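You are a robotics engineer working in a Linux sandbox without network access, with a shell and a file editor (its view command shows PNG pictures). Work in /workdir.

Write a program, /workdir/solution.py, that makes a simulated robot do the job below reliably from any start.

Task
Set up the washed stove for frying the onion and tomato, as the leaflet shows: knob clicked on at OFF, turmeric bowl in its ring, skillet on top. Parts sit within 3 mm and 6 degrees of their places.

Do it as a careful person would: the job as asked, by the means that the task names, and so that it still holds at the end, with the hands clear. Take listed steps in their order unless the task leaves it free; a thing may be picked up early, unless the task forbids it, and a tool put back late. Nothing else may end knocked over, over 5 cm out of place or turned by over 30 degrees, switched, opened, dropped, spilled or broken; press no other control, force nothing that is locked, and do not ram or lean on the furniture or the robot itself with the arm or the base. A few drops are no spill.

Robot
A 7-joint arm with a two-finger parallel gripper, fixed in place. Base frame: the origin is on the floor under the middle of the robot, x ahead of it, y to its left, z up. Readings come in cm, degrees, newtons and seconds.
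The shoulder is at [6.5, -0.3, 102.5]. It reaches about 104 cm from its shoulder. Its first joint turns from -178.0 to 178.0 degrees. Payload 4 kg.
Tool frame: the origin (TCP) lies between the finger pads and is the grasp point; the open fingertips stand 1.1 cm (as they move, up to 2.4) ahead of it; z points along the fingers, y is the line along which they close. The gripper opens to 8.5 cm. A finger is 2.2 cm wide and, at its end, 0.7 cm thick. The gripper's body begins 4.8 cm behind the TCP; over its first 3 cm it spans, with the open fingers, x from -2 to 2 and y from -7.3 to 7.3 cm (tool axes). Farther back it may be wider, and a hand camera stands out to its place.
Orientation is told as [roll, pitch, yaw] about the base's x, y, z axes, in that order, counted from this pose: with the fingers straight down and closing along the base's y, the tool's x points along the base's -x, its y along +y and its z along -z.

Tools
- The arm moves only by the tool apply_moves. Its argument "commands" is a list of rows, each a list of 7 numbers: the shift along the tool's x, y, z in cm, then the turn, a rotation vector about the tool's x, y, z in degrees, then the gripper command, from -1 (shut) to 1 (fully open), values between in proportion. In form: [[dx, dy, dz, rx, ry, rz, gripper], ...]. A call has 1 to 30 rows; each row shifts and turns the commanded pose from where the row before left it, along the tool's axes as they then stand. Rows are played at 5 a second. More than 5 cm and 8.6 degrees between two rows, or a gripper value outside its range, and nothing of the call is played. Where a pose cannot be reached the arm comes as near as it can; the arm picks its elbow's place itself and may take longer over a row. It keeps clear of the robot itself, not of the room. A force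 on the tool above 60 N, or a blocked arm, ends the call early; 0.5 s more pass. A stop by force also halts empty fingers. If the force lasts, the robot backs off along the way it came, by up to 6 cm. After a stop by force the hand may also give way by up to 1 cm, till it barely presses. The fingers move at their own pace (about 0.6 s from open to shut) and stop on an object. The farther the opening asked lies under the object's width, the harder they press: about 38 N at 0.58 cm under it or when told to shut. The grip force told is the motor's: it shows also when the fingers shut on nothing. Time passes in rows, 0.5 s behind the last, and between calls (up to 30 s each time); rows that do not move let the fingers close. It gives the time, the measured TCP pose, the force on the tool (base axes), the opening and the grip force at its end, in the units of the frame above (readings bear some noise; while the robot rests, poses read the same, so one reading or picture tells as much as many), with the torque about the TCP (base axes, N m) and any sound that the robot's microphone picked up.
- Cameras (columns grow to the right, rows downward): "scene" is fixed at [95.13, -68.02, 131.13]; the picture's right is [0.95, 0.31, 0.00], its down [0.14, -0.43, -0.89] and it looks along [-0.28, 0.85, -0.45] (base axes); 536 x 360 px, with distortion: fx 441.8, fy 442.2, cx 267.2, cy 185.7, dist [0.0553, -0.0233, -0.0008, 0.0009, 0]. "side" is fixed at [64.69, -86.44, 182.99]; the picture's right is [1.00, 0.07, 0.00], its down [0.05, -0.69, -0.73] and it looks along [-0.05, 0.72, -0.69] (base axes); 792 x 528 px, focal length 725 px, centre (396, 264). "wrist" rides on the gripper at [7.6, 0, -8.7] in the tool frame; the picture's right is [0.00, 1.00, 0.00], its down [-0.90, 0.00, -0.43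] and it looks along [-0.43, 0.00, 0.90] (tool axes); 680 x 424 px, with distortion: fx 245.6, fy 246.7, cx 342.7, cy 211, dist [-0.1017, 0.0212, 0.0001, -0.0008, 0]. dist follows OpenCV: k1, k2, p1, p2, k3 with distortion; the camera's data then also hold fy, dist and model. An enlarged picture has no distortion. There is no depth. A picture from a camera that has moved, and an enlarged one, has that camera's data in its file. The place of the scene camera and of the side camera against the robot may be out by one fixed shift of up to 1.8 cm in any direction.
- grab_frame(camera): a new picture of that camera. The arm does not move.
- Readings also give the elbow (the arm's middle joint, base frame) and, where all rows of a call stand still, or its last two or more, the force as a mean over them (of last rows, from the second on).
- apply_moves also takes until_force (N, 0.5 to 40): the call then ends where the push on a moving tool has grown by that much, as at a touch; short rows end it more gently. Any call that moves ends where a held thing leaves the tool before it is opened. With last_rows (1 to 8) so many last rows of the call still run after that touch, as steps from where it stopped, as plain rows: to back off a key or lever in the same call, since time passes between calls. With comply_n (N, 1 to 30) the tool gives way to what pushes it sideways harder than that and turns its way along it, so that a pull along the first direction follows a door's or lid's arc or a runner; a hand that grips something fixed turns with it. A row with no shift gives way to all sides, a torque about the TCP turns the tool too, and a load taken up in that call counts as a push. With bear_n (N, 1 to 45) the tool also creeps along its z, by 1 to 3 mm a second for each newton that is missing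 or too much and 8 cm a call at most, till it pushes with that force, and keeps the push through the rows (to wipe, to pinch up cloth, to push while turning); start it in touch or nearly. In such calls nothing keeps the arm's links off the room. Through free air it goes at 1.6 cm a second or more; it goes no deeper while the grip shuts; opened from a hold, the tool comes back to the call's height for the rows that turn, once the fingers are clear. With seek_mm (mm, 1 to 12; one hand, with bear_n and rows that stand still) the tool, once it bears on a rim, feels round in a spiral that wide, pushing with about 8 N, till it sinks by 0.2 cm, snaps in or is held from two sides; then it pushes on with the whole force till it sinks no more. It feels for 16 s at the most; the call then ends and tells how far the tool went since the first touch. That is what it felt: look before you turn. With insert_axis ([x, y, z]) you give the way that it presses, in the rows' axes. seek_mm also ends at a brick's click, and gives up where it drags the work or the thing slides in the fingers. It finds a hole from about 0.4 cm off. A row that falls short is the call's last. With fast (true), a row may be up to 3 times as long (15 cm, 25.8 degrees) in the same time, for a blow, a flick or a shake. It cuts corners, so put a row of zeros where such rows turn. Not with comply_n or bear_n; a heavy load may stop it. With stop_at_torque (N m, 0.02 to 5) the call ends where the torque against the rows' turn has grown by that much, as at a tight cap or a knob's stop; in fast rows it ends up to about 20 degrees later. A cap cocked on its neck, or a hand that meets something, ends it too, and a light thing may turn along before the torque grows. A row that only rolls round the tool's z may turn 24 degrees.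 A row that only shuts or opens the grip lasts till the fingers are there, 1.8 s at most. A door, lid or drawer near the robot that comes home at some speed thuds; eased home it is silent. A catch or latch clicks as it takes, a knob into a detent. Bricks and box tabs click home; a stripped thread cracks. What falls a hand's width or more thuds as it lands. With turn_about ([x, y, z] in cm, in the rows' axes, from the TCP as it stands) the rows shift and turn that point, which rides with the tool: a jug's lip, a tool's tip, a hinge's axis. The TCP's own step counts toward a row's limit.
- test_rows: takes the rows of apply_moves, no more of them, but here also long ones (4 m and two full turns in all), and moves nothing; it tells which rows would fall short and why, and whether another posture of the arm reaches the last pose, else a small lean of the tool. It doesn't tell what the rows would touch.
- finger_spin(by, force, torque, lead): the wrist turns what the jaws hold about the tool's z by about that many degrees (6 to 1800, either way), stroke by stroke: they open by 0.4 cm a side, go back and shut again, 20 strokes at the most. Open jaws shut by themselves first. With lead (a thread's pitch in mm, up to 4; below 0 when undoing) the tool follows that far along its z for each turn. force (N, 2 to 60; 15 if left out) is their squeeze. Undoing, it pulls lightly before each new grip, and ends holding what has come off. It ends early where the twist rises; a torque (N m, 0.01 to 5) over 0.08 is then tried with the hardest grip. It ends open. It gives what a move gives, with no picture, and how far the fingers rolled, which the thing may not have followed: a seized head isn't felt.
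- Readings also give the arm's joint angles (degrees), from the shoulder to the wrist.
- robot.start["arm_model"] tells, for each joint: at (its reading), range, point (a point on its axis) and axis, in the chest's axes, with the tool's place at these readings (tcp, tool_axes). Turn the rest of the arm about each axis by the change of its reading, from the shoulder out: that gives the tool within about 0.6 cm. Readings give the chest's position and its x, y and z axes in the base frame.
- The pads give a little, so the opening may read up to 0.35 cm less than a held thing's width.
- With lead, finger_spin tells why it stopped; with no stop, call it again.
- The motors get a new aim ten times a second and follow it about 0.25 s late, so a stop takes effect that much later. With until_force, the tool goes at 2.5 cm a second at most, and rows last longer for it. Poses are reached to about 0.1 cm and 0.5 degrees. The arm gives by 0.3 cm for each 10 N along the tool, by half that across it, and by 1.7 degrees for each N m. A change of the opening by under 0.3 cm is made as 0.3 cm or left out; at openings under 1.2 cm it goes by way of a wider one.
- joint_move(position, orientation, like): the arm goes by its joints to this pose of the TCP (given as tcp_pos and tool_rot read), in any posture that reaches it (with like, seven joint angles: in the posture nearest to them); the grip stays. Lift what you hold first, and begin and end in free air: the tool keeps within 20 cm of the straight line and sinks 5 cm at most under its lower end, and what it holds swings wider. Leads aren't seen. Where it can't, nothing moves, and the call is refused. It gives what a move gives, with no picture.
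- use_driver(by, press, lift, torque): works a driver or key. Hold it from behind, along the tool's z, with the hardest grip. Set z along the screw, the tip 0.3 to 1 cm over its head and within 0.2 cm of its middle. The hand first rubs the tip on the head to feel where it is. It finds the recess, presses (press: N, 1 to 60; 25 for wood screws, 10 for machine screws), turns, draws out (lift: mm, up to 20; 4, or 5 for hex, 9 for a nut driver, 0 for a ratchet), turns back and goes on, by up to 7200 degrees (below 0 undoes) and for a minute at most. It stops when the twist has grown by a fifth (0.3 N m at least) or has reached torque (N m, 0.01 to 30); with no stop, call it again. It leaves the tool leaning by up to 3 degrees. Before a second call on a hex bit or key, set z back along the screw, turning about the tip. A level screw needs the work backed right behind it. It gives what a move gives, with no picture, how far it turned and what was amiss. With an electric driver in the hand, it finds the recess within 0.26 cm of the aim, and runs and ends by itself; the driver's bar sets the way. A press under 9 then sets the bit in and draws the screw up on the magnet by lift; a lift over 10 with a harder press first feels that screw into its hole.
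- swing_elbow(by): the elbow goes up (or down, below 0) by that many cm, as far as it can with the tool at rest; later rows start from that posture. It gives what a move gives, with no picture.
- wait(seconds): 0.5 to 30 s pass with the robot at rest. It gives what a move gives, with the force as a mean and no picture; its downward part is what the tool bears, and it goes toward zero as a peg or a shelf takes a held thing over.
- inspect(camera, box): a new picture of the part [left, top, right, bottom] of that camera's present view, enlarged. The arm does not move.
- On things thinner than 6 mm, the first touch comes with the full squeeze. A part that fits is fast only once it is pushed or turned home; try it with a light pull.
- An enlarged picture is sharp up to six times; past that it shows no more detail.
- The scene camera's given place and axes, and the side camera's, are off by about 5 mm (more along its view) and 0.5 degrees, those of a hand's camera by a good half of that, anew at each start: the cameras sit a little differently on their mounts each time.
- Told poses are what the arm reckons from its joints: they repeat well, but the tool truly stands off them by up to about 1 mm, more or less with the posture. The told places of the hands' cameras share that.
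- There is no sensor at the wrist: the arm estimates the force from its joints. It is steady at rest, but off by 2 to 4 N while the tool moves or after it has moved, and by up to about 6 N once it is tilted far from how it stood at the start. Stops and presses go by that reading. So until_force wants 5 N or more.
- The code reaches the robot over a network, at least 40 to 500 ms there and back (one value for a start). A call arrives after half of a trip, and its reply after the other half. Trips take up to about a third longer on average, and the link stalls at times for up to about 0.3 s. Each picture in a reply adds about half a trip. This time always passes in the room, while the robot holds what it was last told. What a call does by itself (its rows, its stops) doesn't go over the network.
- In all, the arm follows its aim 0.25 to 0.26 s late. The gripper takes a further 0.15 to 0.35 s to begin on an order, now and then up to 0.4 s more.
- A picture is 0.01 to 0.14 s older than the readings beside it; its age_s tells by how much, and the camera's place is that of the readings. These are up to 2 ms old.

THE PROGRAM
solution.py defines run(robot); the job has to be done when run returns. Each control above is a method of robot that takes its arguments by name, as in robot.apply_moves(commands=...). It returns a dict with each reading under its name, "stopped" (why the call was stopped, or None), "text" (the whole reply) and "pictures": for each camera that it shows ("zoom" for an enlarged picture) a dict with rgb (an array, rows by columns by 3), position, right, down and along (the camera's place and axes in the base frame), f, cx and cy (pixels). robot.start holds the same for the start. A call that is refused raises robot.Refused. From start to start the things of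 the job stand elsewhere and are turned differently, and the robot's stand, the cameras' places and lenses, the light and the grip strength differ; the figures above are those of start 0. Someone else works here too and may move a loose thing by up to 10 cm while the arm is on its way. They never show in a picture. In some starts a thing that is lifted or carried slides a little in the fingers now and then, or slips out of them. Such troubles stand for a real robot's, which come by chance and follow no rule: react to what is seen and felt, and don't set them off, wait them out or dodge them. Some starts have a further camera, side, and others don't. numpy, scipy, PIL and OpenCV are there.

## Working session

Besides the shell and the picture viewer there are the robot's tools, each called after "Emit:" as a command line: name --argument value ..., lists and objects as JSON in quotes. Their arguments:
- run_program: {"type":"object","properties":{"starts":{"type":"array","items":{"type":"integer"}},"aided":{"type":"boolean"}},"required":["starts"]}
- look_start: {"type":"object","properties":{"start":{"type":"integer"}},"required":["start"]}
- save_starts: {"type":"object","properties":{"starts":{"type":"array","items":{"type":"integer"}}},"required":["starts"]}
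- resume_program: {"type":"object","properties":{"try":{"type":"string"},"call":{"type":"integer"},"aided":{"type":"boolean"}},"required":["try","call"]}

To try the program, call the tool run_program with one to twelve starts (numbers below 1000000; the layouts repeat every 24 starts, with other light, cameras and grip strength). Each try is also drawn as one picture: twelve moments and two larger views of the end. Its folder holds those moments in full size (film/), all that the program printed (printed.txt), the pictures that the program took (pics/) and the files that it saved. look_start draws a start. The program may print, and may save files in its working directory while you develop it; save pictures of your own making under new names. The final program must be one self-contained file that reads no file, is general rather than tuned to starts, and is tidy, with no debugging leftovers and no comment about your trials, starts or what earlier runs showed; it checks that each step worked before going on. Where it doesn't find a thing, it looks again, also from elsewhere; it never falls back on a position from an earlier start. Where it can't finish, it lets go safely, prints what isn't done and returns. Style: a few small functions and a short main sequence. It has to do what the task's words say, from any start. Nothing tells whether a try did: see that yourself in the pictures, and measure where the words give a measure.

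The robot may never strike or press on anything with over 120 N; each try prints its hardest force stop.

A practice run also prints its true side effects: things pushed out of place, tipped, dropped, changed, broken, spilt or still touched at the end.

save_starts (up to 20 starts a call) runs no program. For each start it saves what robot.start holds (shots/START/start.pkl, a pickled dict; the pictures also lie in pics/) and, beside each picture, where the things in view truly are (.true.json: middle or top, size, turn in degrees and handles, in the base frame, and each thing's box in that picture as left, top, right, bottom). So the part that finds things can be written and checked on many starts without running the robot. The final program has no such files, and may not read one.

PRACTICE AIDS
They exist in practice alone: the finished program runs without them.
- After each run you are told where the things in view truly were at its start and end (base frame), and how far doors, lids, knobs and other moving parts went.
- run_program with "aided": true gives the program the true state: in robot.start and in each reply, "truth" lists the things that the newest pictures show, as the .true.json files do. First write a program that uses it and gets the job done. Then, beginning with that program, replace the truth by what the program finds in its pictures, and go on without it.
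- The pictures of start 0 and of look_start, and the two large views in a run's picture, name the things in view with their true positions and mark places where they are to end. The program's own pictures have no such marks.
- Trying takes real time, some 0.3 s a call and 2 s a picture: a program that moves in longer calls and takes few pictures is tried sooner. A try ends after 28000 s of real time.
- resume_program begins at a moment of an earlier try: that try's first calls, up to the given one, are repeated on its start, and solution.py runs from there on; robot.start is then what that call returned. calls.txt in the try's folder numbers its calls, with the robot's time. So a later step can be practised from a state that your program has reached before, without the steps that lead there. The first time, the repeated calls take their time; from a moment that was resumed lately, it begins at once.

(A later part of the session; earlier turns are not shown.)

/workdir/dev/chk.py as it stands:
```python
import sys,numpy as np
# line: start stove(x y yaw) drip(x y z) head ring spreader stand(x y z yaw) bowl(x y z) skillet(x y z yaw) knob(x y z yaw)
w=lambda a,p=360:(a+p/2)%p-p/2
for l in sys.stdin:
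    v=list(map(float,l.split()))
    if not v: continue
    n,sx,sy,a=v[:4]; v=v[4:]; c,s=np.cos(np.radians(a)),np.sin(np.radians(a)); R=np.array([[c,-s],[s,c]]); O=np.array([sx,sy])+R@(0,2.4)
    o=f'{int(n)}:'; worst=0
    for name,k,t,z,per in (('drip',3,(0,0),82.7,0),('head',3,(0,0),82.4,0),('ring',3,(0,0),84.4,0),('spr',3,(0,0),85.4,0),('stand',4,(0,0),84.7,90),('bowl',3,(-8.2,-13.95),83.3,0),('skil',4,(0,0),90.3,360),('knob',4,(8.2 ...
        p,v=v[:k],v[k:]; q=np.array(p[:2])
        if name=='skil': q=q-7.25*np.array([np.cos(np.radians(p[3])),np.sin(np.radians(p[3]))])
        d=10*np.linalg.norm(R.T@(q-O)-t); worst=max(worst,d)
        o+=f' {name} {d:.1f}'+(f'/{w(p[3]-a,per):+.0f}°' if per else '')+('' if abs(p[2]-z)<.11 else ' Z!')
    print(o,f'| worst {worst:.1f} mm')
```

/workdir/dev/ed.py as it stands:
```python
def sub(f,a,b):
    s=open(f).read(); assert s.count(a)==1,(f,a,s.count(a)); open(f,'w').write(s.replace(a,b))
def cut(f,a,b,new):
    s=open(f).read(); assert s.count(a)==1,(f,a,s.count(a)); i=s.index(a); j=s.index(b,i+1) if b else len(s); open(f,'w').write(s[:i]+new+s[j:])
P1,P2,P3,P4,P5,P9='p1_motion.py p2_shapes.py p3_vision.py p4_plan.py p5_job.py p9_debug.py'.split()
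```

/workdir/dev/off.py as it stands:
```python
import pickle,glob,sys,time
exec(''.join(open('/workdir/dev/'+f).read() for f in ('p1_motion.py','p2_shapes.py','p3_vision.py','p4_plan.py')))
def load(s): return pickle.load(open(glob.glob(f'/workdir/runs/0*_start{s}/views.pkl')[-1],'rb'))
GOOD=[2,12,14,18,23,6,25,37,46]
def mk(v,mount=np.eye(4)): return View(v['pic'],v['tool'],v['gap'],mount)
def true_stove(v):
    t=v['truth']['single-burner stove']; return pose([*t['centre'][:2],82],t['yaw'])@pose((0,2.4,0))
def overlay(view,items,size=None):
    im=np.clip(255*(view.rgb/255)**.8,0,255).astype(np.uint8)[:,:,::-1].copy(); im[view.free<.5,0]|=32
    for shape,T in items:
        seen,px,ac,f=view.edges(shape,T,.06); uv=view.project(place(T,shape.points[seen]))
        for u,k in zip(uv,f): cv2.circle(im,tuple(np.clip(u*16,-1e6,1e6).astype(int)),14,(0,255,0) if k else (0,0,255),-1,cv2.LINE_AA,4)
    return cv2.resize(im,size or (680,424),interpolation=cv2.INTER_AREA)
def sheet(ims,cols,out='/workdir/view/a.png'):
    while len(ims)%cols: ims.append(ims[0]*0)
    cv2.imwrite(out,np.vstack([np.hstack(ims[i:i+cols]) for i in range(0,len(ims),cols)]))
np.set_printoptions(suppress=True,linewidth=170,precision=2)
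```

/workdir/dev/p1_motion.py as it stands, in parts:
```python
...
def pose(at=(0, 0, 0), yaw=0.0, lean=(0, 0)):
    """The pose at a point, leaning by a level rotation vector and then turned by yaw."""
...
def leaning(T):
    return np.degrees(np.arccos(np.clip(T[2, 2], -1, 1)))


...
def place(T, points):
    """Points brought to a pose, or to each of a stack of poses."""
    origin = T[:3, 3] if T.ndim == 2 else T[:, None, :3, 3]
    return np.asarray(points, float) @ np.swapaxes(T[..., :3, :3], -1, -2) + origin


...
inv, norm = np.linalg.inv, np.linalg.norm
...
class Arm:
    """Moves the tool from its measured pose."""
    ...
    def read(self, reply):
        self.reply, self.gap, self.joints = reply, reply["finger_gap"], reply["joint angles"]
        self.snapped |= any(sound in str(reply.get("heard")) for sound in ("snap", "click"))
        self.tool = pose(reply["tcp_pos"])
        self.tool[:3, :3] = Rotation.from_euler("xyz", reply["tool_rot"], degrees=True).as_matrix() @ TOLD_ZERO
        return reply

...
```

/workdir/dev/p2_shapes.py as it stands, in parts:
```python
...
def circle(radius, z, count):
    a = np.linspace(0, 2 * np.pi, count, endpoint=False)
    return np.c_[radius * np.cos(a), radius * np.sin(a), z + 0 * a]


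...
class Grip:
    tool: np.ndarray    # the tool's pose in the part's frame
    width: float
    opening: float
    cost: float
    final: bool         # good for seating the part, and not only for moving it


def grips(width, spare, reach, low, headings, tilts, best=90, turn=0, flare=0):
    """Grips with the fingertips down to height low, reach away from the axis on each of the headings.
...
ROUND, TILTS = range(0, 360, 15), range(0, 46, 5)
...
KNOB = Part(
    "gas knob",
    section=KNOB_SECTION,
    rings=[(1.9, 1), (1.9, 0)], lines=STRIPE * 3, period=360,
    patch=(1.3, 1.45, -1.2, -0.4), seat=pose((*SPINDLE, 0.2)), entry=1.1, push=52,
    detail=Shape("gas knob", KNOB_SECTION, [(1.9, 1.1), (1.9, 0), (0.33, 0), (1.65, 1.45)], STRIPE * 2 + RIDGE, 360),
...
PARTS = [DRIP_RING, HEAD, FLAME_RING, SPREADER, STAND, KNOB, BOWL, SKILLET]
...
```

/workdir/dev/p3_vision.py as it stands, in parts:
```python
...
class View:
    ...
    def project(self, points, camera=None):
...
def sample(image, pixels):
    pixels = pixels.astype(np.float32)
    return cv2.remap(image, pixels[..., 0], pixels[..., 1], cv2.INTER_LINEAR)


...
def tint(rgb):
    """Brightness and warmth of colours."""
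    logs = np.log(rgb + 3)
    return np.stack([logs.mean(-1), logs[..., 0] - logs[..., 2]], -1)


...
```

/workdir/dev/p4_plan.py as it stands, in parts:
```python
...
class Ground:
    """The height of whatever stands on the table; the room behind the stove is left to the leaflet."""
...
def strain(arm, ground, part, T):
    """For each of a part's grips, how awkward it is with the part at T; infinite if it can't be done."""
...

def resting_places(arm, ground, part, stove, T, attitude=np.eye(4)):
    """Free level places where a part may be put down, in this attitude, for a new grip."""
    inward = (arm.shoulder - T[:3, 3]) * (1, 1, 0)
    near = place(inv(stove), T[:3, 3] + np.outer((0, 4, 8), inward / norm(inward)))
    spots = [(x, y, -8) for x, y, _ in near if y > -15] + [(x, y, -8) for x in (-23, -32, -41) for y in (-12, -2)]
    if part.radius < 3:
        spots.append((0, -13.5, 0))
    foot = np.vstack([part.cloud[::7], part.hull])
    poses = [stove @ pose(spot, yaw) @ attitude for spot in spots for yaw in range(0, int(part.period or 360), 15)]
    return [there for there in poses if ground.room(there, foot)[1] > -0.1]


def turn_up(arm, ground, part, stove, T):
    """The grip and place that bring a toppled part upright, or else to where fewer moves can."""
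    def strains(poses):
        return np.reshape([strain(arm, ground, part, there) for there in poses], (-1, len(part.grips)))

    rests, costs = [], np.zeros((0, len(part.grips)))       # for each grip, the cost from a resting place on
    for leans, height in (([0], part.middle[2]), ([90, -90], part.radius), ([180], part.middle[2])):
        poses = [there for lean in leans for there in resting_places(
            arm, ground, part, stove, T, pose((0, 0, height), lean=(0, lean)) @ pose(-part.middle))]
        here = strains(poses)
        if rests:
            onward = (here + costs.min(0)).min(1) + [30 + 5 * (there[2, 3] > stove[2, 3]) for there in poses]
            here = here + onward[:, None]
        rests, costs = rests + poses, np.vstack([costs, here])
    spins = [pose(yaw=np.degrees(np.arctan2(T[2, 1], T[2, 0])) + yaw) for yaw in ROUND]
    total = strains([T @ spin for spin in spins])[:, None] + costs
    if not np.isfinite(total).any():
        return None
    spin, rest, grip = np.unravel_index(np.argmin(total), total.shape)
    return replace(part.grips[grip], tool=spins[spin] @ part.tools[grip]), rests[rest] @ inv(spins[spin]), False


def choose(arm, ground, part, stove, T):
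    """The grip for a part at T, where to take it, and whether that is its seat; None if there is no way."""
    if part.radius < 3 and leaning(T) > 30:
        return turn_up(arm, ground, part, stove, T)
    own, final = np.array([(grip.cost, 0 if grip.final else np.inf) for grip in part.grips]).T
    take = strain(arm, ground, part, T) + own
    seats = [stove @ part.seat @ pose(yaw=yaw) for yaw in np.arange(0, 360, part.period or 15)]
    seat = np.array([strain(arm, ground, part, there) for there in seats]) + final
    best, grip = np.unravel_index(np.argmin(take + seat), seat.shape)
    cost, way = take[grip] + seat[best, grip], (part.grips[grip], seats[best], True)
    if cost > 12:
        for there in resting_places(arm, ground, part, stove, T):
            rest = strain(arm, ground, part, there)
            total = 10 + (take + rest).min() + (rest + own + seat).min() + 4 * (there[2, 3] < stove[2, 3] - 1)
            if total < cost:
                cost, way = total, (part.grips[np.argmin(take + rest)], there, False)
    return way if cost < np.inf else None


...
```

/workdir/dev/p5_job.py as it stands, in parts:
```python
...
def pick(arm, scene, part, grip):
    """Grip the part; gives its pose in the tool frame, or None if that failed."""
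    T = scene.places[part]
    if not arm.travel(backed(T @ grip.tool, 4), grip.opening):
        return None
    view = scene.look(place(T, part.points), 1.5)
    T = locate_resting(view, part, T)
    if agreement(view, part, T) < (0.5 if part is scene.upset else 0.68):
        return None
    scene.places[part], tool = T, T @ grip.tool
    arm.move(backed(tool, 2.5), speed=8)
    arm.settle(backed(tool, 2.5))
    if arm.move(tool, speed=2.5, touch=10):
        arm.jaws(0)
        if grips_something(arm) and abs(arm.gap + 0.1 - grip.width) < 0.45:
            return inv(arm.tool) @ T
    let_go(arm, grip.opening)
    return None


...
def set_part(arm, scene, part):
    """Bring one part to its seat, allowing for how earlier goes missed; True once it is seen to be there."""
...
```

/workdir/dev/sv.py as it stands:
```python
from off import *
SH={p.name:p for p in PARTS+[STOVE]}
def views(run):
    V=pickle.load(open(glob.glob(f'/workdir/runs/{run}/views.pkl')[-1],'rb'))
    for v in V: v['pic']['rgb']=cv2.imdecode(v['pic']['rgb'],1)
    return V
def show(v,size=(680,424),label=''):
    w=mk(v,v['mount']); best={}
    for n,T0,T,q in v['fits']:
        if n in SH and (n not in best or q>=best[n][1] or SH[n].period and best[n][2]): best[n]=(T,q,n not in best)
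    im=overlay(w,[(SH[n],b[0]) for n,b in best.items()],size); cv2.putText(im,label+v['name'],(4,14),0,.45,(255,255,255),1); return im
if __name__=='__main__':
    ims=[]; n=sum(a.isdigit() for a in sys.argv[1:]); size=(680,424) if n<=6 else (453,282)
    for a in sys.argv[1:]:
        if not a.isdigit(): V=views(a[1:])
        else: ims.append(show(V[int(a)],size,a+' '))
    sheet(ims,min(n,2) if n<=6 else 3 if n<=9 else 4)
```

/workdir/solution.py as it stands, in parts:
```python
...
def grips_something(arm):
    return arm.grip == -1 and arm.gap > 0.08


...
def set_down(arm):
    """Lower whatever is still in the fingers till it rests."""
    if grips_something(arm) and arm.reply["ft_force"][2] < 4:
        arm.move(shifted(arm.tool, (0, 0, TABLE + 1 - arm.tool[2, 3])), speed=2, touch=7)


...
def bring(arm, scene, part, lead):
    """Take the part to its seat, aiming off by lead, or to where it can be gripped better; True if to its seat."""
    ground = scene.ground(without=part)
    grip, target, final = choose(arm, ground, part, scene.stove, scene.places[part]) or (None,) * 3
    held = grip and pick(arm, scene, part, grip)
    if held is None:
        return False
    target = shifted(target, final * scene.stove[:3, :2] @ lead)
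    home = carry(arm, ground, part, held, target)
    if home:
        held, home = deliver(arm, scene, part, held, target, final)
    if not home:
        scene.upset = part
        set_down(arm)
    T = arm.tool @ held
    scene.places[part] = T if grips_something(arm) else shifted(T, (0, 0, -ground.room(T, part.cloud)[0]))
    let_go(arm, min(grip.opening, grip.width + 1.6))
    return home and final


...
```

```bash
cd /workdir/dev && python3 sm.py 034; grep -A22 "GAS KNOB" /workdir/runs/034_start142/log.txt | cut -c1-150 | head -50; echo "142 57.1 44.8 -43 58.8 46.5 82.7 58.8 46.6 82.4 58.8 46.7 84.4 58.7 46.7 85.4 58.9 46.7 84.7 -133 43.2 41.9 83.3 64.0 41.7 90.3 -43 55.1 30.5 83.5 -43" | python3 chk.py
```

```text
034_start142: True mount [-0.24 0.38 -0.79 0.5 -0.06 0.02] |dring 9 |head bear 6 |fring 6 |spre 9 |stan 15 |knob~ |knob 7 |bowl 6 |skil 6 || calls 286 time 461.6
GAS KNOB t=285 final=False twist 50>-40 tilt 5
 #183 shut 3.79
 #183 pick True v65 q=0.89/1 gap 3.79 vs plan [-0.01 -0. 0.13 -0.31 -0.08 -0.13]
 #185 carry True gap 3.79 
 #186 hand ('v66 q=0.88/1', ([-0.13, 0.13, -0.04, 0.02, -0.82, -0.76]), '')
 #188 hand ('v67 q=0.85/1', ([0.02, 0.01, 0.02, 0.11, 0.16, -0.09]), '')
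 #192 row 14: touch F=[-1.0, 0.2, 2.6] 
 #193 put True [-0.08 0.07 0.06 0.16 -0.04 -0.14] F [-0.8, 0.5, 1.8]
 #199 survey v69 ['skil', 'bowl', 'knob']
GAS KNOB t=326 final=True twist 67>15 tilt 0
 #204 shut 1.08
 #204 pick True v70 q=0.91/1 gap 1.08 vs plan [0.06 -0.01 0.01 0.03 -0.24 -0.22]
 #205 carry True gap 1.08 
 #206 see_stove v71 ['0.87'] [0.05 -0.04 0.06 -0.01 0.08 -0.05] 
 #207 hand ('v72 q=0.86/1', ([-0.02, -0.04, 0.04, 0.55, -0.14, -0.13]), '')
 #211 hand ('v73 q=0.91/1', ([0.03, 0.02, 0.11, -0.28, -0.03, 0.08]), '')
 #215 row 13: touch F=[-0.5, -1.9, 1.9] 
 #225 F=[-8.9, -8.5, 28.0] snap
 #226 press [-2.8, -4.3, 1.8] [55.12 30.62 86.39] None
 #226 put True [0.11 -0.05 0.16 0.2 -0.33 0.16] F [-2.8, -4.3, 1.8]
 #231 see_stove v74 ['0.84'] [-0.01 -0.01 0.04 0.08 0.04 0.02] 
 #232 seated True v75 q=0.89/1 [0.04 -0.06 0.03 0.16 0.13 0.01] stove [-0.01 -0.01 0.04] | true False
 #236 survey v77 ['skil', 'bowl']
TURMERIC BOWL t=376 final=True twist -1>-2 tilt 0
 #242 shut 5.76
 #242 pick True v78 q=0.85/1 gap 5.76 vs plan [-0.04 -0.02 -0.01 0.06 0.08 0.2 ]
 #244 carry True gap 5.76 
 #245 see_stove v79 ['0.79'] [0.06 0. -0.01 0.07 0. -0.08] 
 #246 hand ('v80 q=0.96/1', ([0.1 , 0.02, -0. , -0.02, -0.45, -0. ]), '')
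 #248 hand ('v81 q=0.94/1', ([0.02, -0.01, 0.01, -0.12, 0.19, -2.97]), '')
 #251 row 12: touch F=[0.3, -0.3, 2.9] 
 #252 put True [-0.02 -0.04 0.04 -0.22 -0.03 0.12] F [0.2, -0.4, 2.6]
142: drip 0.8 head 0.8 ring 1.6 spr 1.5 stand 2.2/+0° bowl 0.5 skil 1.0/+0° knob 1.2/+0° | worst 2.2 mm
```

```bash
cd /workdir/dev && cat mk.sh; cut -c1-200 p8_tmp.py | head -40; sed -n 180,192p /workdir/runs/033_start142/calls.txt | cut -c1-160
```

```text
cd /workdir/dev; cat p1_motion.py p2_shapes.py p3_vision.py p4_plan.py p5_job.py $1 > ../solution.py; python3 -c "import sys; sys.path.insert(0,'/workdir'); import solution"; wc -l ../solution.py


STATE = {'stove': [[0.7105692636603024, 0.7036272500092898, -0.00012077093876352274, 60.06454375157263], [-0.7036272544511906, 0.7105692694824711, 7.78629779096232e-06, 39.091485597495264], [9.1294769
SHOULDER = [6.56, -0.04, 102.48]
np.set_printoptions(suppress=True, linewidth=170, precision=2)
def run(robot):
    s = robot.start
    print(list(s))
    arm = Arm.__new__(Arm); arm.robot, arm.grip, arm.snapped = robot, -1.0, False
    arm.shoulder = np.array(SHOULDER); arm.read(s)
    stove = np.array(STATE['stove']); places = {p: np.array(STATE['places'][p.name]) for p in PARTS}
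    part = DRIP_RING; T0 = places.pop(part); ground = Ground(stove, places)
    grip, target, final = choose(arm, ground, part, stove, T0)
    held = inv(arm.tool) @ np.array(STATE['T'])
    def move(*goals, speed=20, touch=None):
        rows = arm.rows(goals, speed)
        for piece in (rows[:CUT], rows[CUT:CUT + 3]):
            r = arm.play(piece)
            p = robot.grab_frame(camera='scene')
            t = [(t['name'][:4], t['tilt'], t['centre'], t['foot_top_z']) for t in p.get('truth') or [] if t['name'] in ('drip ring', 'single-burner stove')]
            print(r['time_s'], place(ground.frame, (arm.tool @ held)[:3, 3]), r['ft_force'], r['finger_gap'], r['stopped'], t)
    arm.move = move
    carry(arm, ground, part, held, target)
CUT = 24
180 305.2 s apply_moves
181 306.1 s apply_moves
182 308.5 s apply_moves
183 310.2 s apply_moves
184 316.9 s apply_moves
185 318.0 s wait
186 319.4 s apply_moves
187 321.3 s apply_moves
188 322.5 s apply_moves
189 325.1 s apply_moves
190 325.2 s inspect
191 328.4 s apply_moves
192 328.5 s inspect
```

```bash
cd /workdir/dev && cat > mkres.py <<'EOF'
# builds p8_res.py: resume harness with the scene's state at a saved view
import sys,pickle,glob
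run,i,part=sys.argv[1],int(sys.argv[2]),sys.argv[3]
from sv import *
V=views(run); v=V[i]; S=v['stove']
tv=mk(V[1],v['mount'])
beside = tv.project(place(S, [[(x, y, -8) for x in (-22, -19, 19, 22) for y in range(-14, 10)]]))
tt = tint(np.median(sample(tv.rgb, beside)[sample(tv.free, beside) > 0.5], axis=0))
st=dict(stove=S.tolist(),mount=v['mount'].tolist(),tint=tt.tolist(),places={k:T.tolist() for k,T in v['places'].items()},seated=v['seated'])
open('p8_res.py','w').write(open('p9_debug.py').read()+f'''
STATE={st!r}
def set_up(arm, scene):
    by = {{p.name: p for p in PARTS}}
    scene.stove, scene.mount, scene.table_tint = np.array(STATE['stove']), np.array(STATE['mount']), np.array(STATE['tint'])
    scene.places = {{by[k]: np.array(T) for k, T in STATE['places'].items()}}; scene.seated = [by[k] for k in STATE['seated']]
    scene.upset = by[{part!r}]
    for part in PARTS:
        if part not in scene.seated and not set_part(arm, scene, part):
            return
_ainit = Arm.__init__
def ainit(self, robot):
    r = robot.grab_frame(camera='wrist'); w = robot.wait(seconds=0.5)
    robot.start = dict(w, pictures=r['pictures'])
    self.robot, self.grip, self.snapped = robot, 1.0, False
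    self.shoulder = np.add(w['chest position'], (6.5, -0.3, 0)); self.read(w)
Arm.__init__ = ainit
''')
EOF
sh mk.sh >/dev/null && python3 mkres.py r033_start142 68 'gas knob' 2>&1 | tail -1 || true; python3 mkres.py 033_start142 68 'gas knob' && sh mk.sh p8_res.py
```

```text
IndexError: list index out of range
1406 ../solution.py
```

Emit:
resume_program --try "033_start142" --call 187

```text
start 142: the program ran to its end; ended at 2213 s after 598 calls; force stops 0; side effects: none; picture: runs/035_start142/film.png
truly, at the start (base frame, cm): single-burner stove middle [57.1, 44.8, 78.6], turned -43.0 degrees; drip ring middle [76.3, 0.0, 74.7], turned 53.0 degrees; burner head middle [26.8, 44.0, 75.8], turned -105.0 degrees; flame ring middle [18.9, 54.1, 74.7], turned -169.0 degrees; flame spreader middle [24.3, 61.5, 74.8], turned 101.0 degrees; pronged stand middle [42.4, 68.1, 76.7], turned -50.0 degrees; turmeric bowl middle [66.4, 16.1, 75.3], turned -162.0 degrees; onion skillet middle [86.1, 24.1, 76.8], turned -33.0 degrees; gas knob middle [17.2, 69.5, 75.3], turned 144.0 degrees
truly, at the end (base frame, cm): single-burner stove middle [57.1, 44.8, 78.6], turned -43.0 degrees; drip ring middle [58.8, 46.6, 82.7], turned 99.0 degrees; burner head middle [58.8, 46.6, 82.4], turned -118.0 degrees; flame ring middle [58.8, 46.7, 84.4], turned 163.0 degrees; flame spreader middle [58.8, 46.7, 85.4], turned 74.0 degrees; pronged stand middle [58.8, 46.6, 84.7], turned -133.0 degrees; turmeric bowl middle [66.4, 16.1, 75.3], turned -162.0 degrees; onion skillet middle [86.1, 24.1, 76.8], turned -33.0 degrees; gas knob middle [52.2, 62.6, 75.3], turned 41.0 degrees; leaflet middle [74.9, 71.9, 87.3], turned -45.0 degrees
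Not in place: gas knob, turmeric bowl, skillet
```

```bash
cd /workdir/dev && cut -c1-150 /workdir/runs/035_start142/log.txt | head -50
```

```text
 #5 survey v0 []
 rummage v3 q=0.11 lean 130 None
 rummage v8 q=0.50 lean 171 None
 rummage v11 q=0.66 lean 135 None
 rummage v14 q=0.41 lean 84 None
 found True lean 135
GAS KNOB t=440 None
 #46 survey v16 []
 rummage v19 q=0.67 lean 134 None
 rummage v24 q=0.73 lean 134 None
 rummage v27 q=0.68 lean 135 None
 rummage v30 q=0.33 lean 150 None
 found True lean 134
GAS KNOB t=572 None
 #91 survey v33 []
 rummage v36 q=0.62 lean 134 None
 rummage v41 q=0.68 lean 135 None
 rummage v44 q=0.67 lean 134 None
 rummage v47 q=0.25 lean 140 None
 found True lean 134
GAS KNOB t=710 None
 #135 survey v49 []
 rummage v52 q=0.71 lean 134 None
 #149 JOINTS [53.4 68.9 -80.6 21.8 80.2 113.4 43.7]
 rummage v57 q=0.68 lean 135 None
 #164 JOINTS [51.3 69.1 -82.1 21.4 81.8 113.3 46.2]
 rummage v60 q=0.66 lean 136 None
 rummage v63 q=0.30 lean 162 None
 found True lean 134
GAS KNOB t=845 None
 #180 survey v66 []
 rummage v69 q=0.69 lean 134 None
 rummage v74 q=0.66 lean 135 None
 #209 JOINTS [51.1 69. -81.4 21.8 81.2 113.1 45.9]
 rummage v77 q=0.66 lean 133 None
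 rummage v80 q=0.32 lean 151 None
 found True lean 134
GAS KNOB t=985 None
 #224 survey v82 []
 #230 JOINTS [50.8 69.2 -82.8 21.6 82.9 113.4 46.8]
 rummage v85 q=0.65 lean 134 None
 #238 JOINTS [53.4 69.1 -81.4 21.5 81. 113.1 44. ]
 #244 JOINTS [51. 69.1 -81. 20.7 81.2 113.1 47.3]
 rummage v90 q=0.67 lean 135 None
 #253 JOINTS [51.1 69. -81.5 21.9 81.1 113.1 45.9]
 rummage v93 q=0.68 lean 134 None
 #262 JOINTS [49.7 69.1 -82.4 22.4 82.3 113.1 47.1]
 rummage v96 q=0.27 lean 119 None
 found True lean 134
GAS KNOB t=1129 None
```

```bash
cd /workdir/dev && sh mk.sh >/dev/null && cat > t31.py <<'EOF'
from sv import *
V=views('035_start142'); v=V[16]
S=v['stove']; T=v['places']['gas knob']
arm=Arm.__new__(Arm); arm.shoulder=np.array([6.5,-.3,102.5])
part=KNOB
g=Ground(S,{SH[n]:P for n,P in v['places'].items() if n!='gas knob'})
mid=place(T,part.middle); print(place(inv(S),mid),leaning(T))
wide=np.array([gr.width>part.radius for gr in part.grips])
for lift in (0,.4):
  for lean in [(0,0)]+[tuple(l*circle(1,0,8)[i,:2]) for l in (10,20) for i in range(8)]:
    L=pose(mid+(0,0,lift),lean=lean)@pose(-part.middle)
    c=np.where(wide,strain(arm,g,part,L),np.inf); i=np.argmin(c)
    print(lift,np.round(lean),np.isfinite(c).sum(),round(c[i],1),np.isfinite(c[i]) and (inv(S)@L@part.tools[i])[:3,1:3].T.ravel())
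EOF
python3 t31.py
```

```text
[-15.72   7.24  -6.67] 134.78045541866877
0 [0 0] 0 inf False
0 [10.  0.] 0 inf False
0 [7. 7.] 0 inf False
0 [ 0. 10.] 0 inf False
0 [-7.  7.] 0 inf False
0 [-10.   0.] 0 inf False
0 [-7. -7.] 0 inf False
0 [ -0. -10.] 4 6.9 [ 0.47 -0.88 -0.04  0.49  0.3  -0.82]
0 [ 7. -7.] 0 inf False
0 [20.  0.] 2 5.4 [-0.07 -0.97 -0.24  0.03  0.24 -0.97]
0 [14. 14.] 0 inf False
0 [ 0. 20.] 0 inf False
0 [-14.  14.] 0 inf False
0 [-20.   0.] 0 inf False
0 [-14. -14.] 0 inf False
0 [ -0. -20.] 6 4.9 [ 0.01  0.97  0.24 -0.01  0.24 -0.97]
0 [ 14. -14.] 0 inf False
0.4 [0 0] 0 inf False
0.4 [10.  0.] 0 inf False
0.4 [7. 7.] 0 inf False
0.4 [ 0. 10.] 0 inf False
0.4 [-7.  7.] 0 inf False
0.4 [-10.   0.] 0 inf False
0.4 [-7. -7.] 0 inf False
0.4 [ -0. -10.] 5 6.9 [ 0.47 -0.88 -0.04  0.55  0.33 -0.77]
0.4 [ 7. -7.] 3 6.1 [ 0.47 -0.87 -0.15  0.51  0.4  -0.76]
0.4 [20.  0.] 8 5.4 [-0.07 -0.97 -0.24  0.03  0.24 -0.97]
0.4 [14. 14.] 0 inf False
0.4 [ 0. 20.] 0 inf False
0.4 [-14.  14.] 0 inf False
0.4 [-20.   0.] 0 inf False
0.4 [-14. -14.] 2 6.7 [ 0.64 -0.73  0.24  0.73  0.47 -0.49]
0.4 [ -0. -20.] 11 4.5 [ 0.26  0.92  0.3   0.09  0.28 -0.96]
0.4 [ 14. -14.] 3 7.0 [-0.3  -0.9  -0.33  0.26  0.26 -0.93]
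```

```bash
cd /workdir/dev && python3 - <<'EOF'
from ed import *
cut(P4,'def turn_up(','def choose(','''def resting_costs(arm, ground, part, stove, T):
    """Places and attitudes in which a toppled part may be put down, and for each grip the cost of going on from there."""
    rests, costs = [], np.zeros((0, len(part.grips)))
    for leans, height in (([0], part.middle[2]), ([90, -90], part.radius), ([180], part.middle[2])):
        poses = [there for lean in leans for there in resting_places(
            arm, ground, part, stove, T, pose((0, 0, height), lean=(0, lean)) @ pose(-part.middle))]
        here = strains(arm, ground, part, poses)
        if rests:
            onward = (here + costs.min(0)).min(1) + [30 + 5 * (there[2, 3] > stove[2, 3]) for there in poses]
            here = here + onward[:, None]
        rests, costs = rests + poses, np.vstack([costs, here])
    return rests, costs


def turn_up(arm, ground, part, stove, T):
    """The grip and place that bring a toppled part upright, or else to where fewer moves can.

    If no grip across it is free, it is taken as if it stood about upright, only to get it into the open.
    """
    rests, costs = resting_costs(arm, ground, part, stove, T)
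    narrow = [np.inf if grip.width < part.radius else 0 for grip in part.grips]
    across = [pose(yaw=np.degrees(np.arctan2(T[2, 1], T[2, 0])) + yaw) for yaw in ROUND]
    anyhow = [inv(T) @ pose(place(T, part.middle), lean=lean[:2]) @ pose(-part.middle)
              for lean in np.vstack([circle(5, 0, 4), circle(20, 0, 12)])]
    for spins, play in ((across, Grip.play), (anyhow, part.radius)):
        total = strains(arm, ground, part, [T @ spin for spin in spins])[:, None] + costs + narrow
        if np.isfinite(total).any():
            spin, rest, grip = np.unravel_index(np.argmin(total), total.shape)
            grip = replace(part.grips[grip], tool=spins[spin] @ part.tools[grip], play=play)
            return grip, rests[rest] @ inv(spins[spin]), False
    return None


''')
sub(P4,'''def resting_places(''','''def strains(arm, ground, part, poses):
    return np.reshape([strain(arm, ground, part, T) for T in poses], (-1, len(part.grips)))


def resting_places(''')
sub(P4,'''    seat = np.array([strain(arm, ground, part, there) for there in seats]) + final''','''    seat = strains(arm, ground, part, seats) + final''')
sub(P2,'''    final: bool         # good for seating the part, and not only for moving it
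''','''    final: bool         # good for seating the part, and not only for moving it
    play: float = 0.45  # how far off that width the shut fingers may be
''')
sub(P5,'abs(arm.gap + 0.1 - grip.width) < 0.45','abs(arm.gap + 0.1 - grip.width) < grip.play')
EOF
sh mk.sh; awk 'length>120' p[1-5]*.py; cat >> t31.py <<'EOF'
t=time.time(); gr,tg,f=choose(arm,g,part,S,T); print(time.time()-t,gr.width,gr.play,(inv(S)@T@gr.tool),inv(S)@tg,leaning(tg),inv(S)@tg@gr.tool)
EOF
python3 t31.py | tail -12
```

```text
1306 ../solution.py
    """Places and attitudes in which a toppled part may be put down, and for each grip the cost of going on from there."""
0.4 [ -0. -20.] 11 4.5 [ 0.26  0.92  0.3   0.09  0.28 -0.96]
0.4 [ 14. -14.] 3 7.0 [-0.3  -0.9  -0.33  0.26  0.26 -0.93]
0.9185059070587158 3.8 1.9 [[ -1.     0.01  -0.01 -15.72]
 [  0.01   0.97   0.24   6.86]
 [  0.01   0.24  -0.97  -5.17]
 [  0.     0.     0.     1.  ]] [[ -0.85  -0.37   0.36 -41.47]
 [ -0.22   0.89   0.4   -2.52]
 [ -0.47   0.26  -0.84  -5.61]
 [  0.     0.     0.     1.  ]] 147.12669532259295 [[ -0.48   0.87  -0.13 -40.81]
 [  0.84   0.5    0.22  -2.33]
 [  0.26   0.    -0.97  -5.2 ]
 [  0.     0.     0.     1.  ]]
```

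```bash
cd /workdir/dev && python3 - <<'EOF'
from ed import *
sub(P4,'"""Places and attitudes in which a toppled part may be put down, and for each grip the cost of going on from there."""','"""Poses in which a toppled part may be put down, and for each grip the cost of going on from each."""')
EOF
sh mk.sh p8_res.py
```

```text
1422 ../solution.py
```

Emit:
resume_program --try "033_start142" --call 187

```text
start 142: the program ran to its end; ended at 1132 s after 363 calls; force stops 0; side effects: none; picture: runs/036_start142/film.png
truly, at the start (base frame, cm): single-burner stove middle [57.1, 44.8, 78.6], turned -43.0 degrees; drip ring middle [76.3, 0.0, 74.7], turned 53.0 degrees; burner head middle [26.8, 44.0, 75.8], turned -105.0 degrees; flame ring middle [18.9, 54.1, 74.7], turned -169.0 degrees; flame spreader middle [24.3, 61.5, 74.8], turned 101.0 degrees; pronged stand middle [42.4, 68.1, 76.7], turned -50.0 degrees; turmeric bowl middle [66.4, 16.1, 75.3], turned -162.0 degrees; onion skillet middle [86.1, 24.1, 76.8], turned -33.0 degrees; gas knob middle [17.2, 69.5, 75.3], turned 144.0 degrees
truly, at the end (base frame, cm): single-burner stove middle [57.2, 44.8, 78.6], turned -43.0 degrees; drip ring middle [58.8, 46.6, 82.7], turned 99.0 degrees; burner head middle [58.8, 46.6, 82.4], turned -118.0 degrees; flame ring middle [58.8, 46.7, 84.4], turned 163.0 degrees; flame spreader middle [58.8, 46.7, 85.4], turned 74.0 degrees; pronged stand middle [58.8, 46.6, 84.7], turned -133.0 degrees; turmeric bowl middle [43.2, 42.0, 83.3], turned -129.0 degrees; onion skillet middle [63.9, 41.7, 90.3], turned -43.0 degrees; gas knob middle [55.1, 30.5, 83.5], turned -44.0 degrees
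The stove is set up.
```

```bash
cd /workdir/dev && python3 sm.py 036; cut -c1-130 /workdir/runs/036_start142/log.txt | head -70
```

```text
036_start142:  |knob~ PICKFAIL |knob~ |knob~ |knob~ |knob~ |knob CARRYFAIL#258 |knob bear 8 |bowl 13 |skil 14 || calls 363 time 1132.1
 #5 survey v0 []
 rummage v3 q=0.27 lean 53 None
 rummage v8 q=0.48 lean 171 None
 rummage v11 q=0.73 lean 134 None
 rummage v14 q=0.27 lean 90 None
 found True lean 134
GAS KNOB t=443 final=False twist 82>3 tilt 148
 #50 row 6: touch F=[-1.4, 0.5, 3.0] 
 #53 pick False v15 q=0.81/1 gap 5.83 vs plan False
 #58 survey v18 []
 rummage v21 q=0.67 lean 135 None
 rummage v26 q=0.69 lean 134 None
 rummage v29 q=0.67 lean 135 None
 rummage v32 q=0.29 lean 115 None
 found True lean 135
GAS KNOB t=598 final=False twist 82>3 tilt 149
 #104 shut 3.84
 #104 pick True v33 q=0.82/2 gap 3.84 vs plan [-0. -0.02 0.04 -0.06 -0.15 0.24]
 #105 carry True gap 3.84 
 #106 hand ('v34 q=0.75/1', ([-0.28, 0.07, 0.41, 0.38, -1.12, -0.66]), '')
 #110 hand ('v35 q=0.88/1', ([-0.04, 0.1 , -0.1 , -1.43, -1.69, -6.84]), '')
 #114 row 14: touch F=[0.1, 1.2, 2.0] 
 #115 put False [-0.19 0.11 -0.49 0.11 -0.28 -0.14] F [0.0, 1.6, 1.5]
 #116 row 6: touch F=[-0.1, 1.3, 3.0] 
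 #123 survey v37 []
 rummage v40 q=0.71 lean 133 None
 found True lean 133
GAS KNOB t=673 final=False twist 62>75 tilt 135
 #139 shut 3.67
 #139 pick True v41 q=1.00/1 gap 3.67 vs plan [0.02 0.03 0.02 0.04 0.04 -0.17]
 #140 carry True gap 3.67 
 #141 hand ('v42 q=1.00/1', ([-0.11, 0.18, 0.13, -2.44, 0.96, 2.57]), '')
 #144 hand ('v43 q=1.00/1', ([-0.02, 0.02, -0.01, 0.1 , 0.32, 0. ]), '')
 #149 put True [0. -0.01 0.08 0.14 -0.1 -0.18] F [-1.8, -1.7, 3.6]
 #155 survey v45 []
 rummage v48 q=0.70 lean 135 None
 found True lean 135
GAS KNOB t=744 final=False twist -47>83 tilt 105
 #171 shut 3.76
 #171 pick True v49 q=0.78/1 gap 3.76 vs plan [-0.04 0.06 -0.03 0.24 -0.39 -0.21]
 #173 carry True gap 3.76 
 #174 hand ('v50 q=0.84/1', ([0.41, -0.28, -0.35, -1.61, 9.31, -4.12]), '')
 #178 hand ('v51 q=0.85/1', ([-0.15, -0.1 , 0.02, -0.25, 0.22, 0. ]), '')
 #182 hand ('v52 q=0.87/1', ([-0.08, -0.03, 0.04, -0.09, -0.05, 0.01]), '')
 #186 row 14: touch F=[0.2, 1.0, 2.0] 
 #187 put True [-0.13 0.07 0.04 0.15 0.15 -0.07] F [0.2, 1.0, 1.6]
 #193 survey v54 []
 rummage v57 q=0.53 lean 173 None
 rummage v62 q=0.80 lean 133 None
 found True lean 133
GAS KNOB t=860 final=False twist 57>74 tilt 90
 #222 shut 3.76
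 #222 pick True v63 q=0.66/2 gap 3.76 vs plan [0.03 0. 0.06 0.1 -0.08 0.02]
 #223 carry True gap 3.76 
 #224 hand ('v64 q=0.87/1', ([-0.41, 0.08, -0.26, 10.89, -20.77, -3.78]), '')
 #226 hand ('v65 q=0.88/1', ([-0.31, -0.23, -0.11, 1.5 , -7.78, 0.13]), '')
 #230 hand ('v66 q=0.92/1', ([-0.26, -0.13, 0.01, -0.59, 3.19, -0.26]), '')
 #234 put True [-0.31 -0.19 -0.03 0.1 -0.13 0.26] F [0.5, 1.0, 1.0]
 #240 survey v68 ['knob']
 rummage v71 q=0.74 lean 1 None
 found True lean 1
GAS KNOB t=932 final=True twist 9>15 tilt 0
 #256 shut 1.08
 #256 pick True v72 q=0.93/1 gap 1.08 vs plan [-0.02 -0. 0.03 0.11 -0.24 -0.18]
 #257 row 5: the held thing left the tool F=[0.0, -1.8, 0.7] 
 #258 carry False gap 0.00 [-20.41 -11.28 -2.39]
 #264 survey v74 ['knob']
 rummage v77 q=0.80 lean 2 None
 found True lean 2
GAS KNOB t=982 final=True twist -5>15 tilt 0
```

```bash
cd /workdir/dev && python3 - <<'EOF'
from ed import *
sub(P5,'''    if not home:
        scene.upset = part
        set_down(arm)
''','''    if not home:
        print(f"The {part.name}", "did not go all the way." if grips_something(arm) else "slipped out of the fingers.")
        scene.upset = part
        set_down(arm)
''')
EOF
sh mk.sh; awk 'length>120' p[1-5]*.py; cp ../solution.py sol_037.py; sh mk.sh p9_debug.py
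```

```text
1307 ../solution.py
1406 ../solution.py
```

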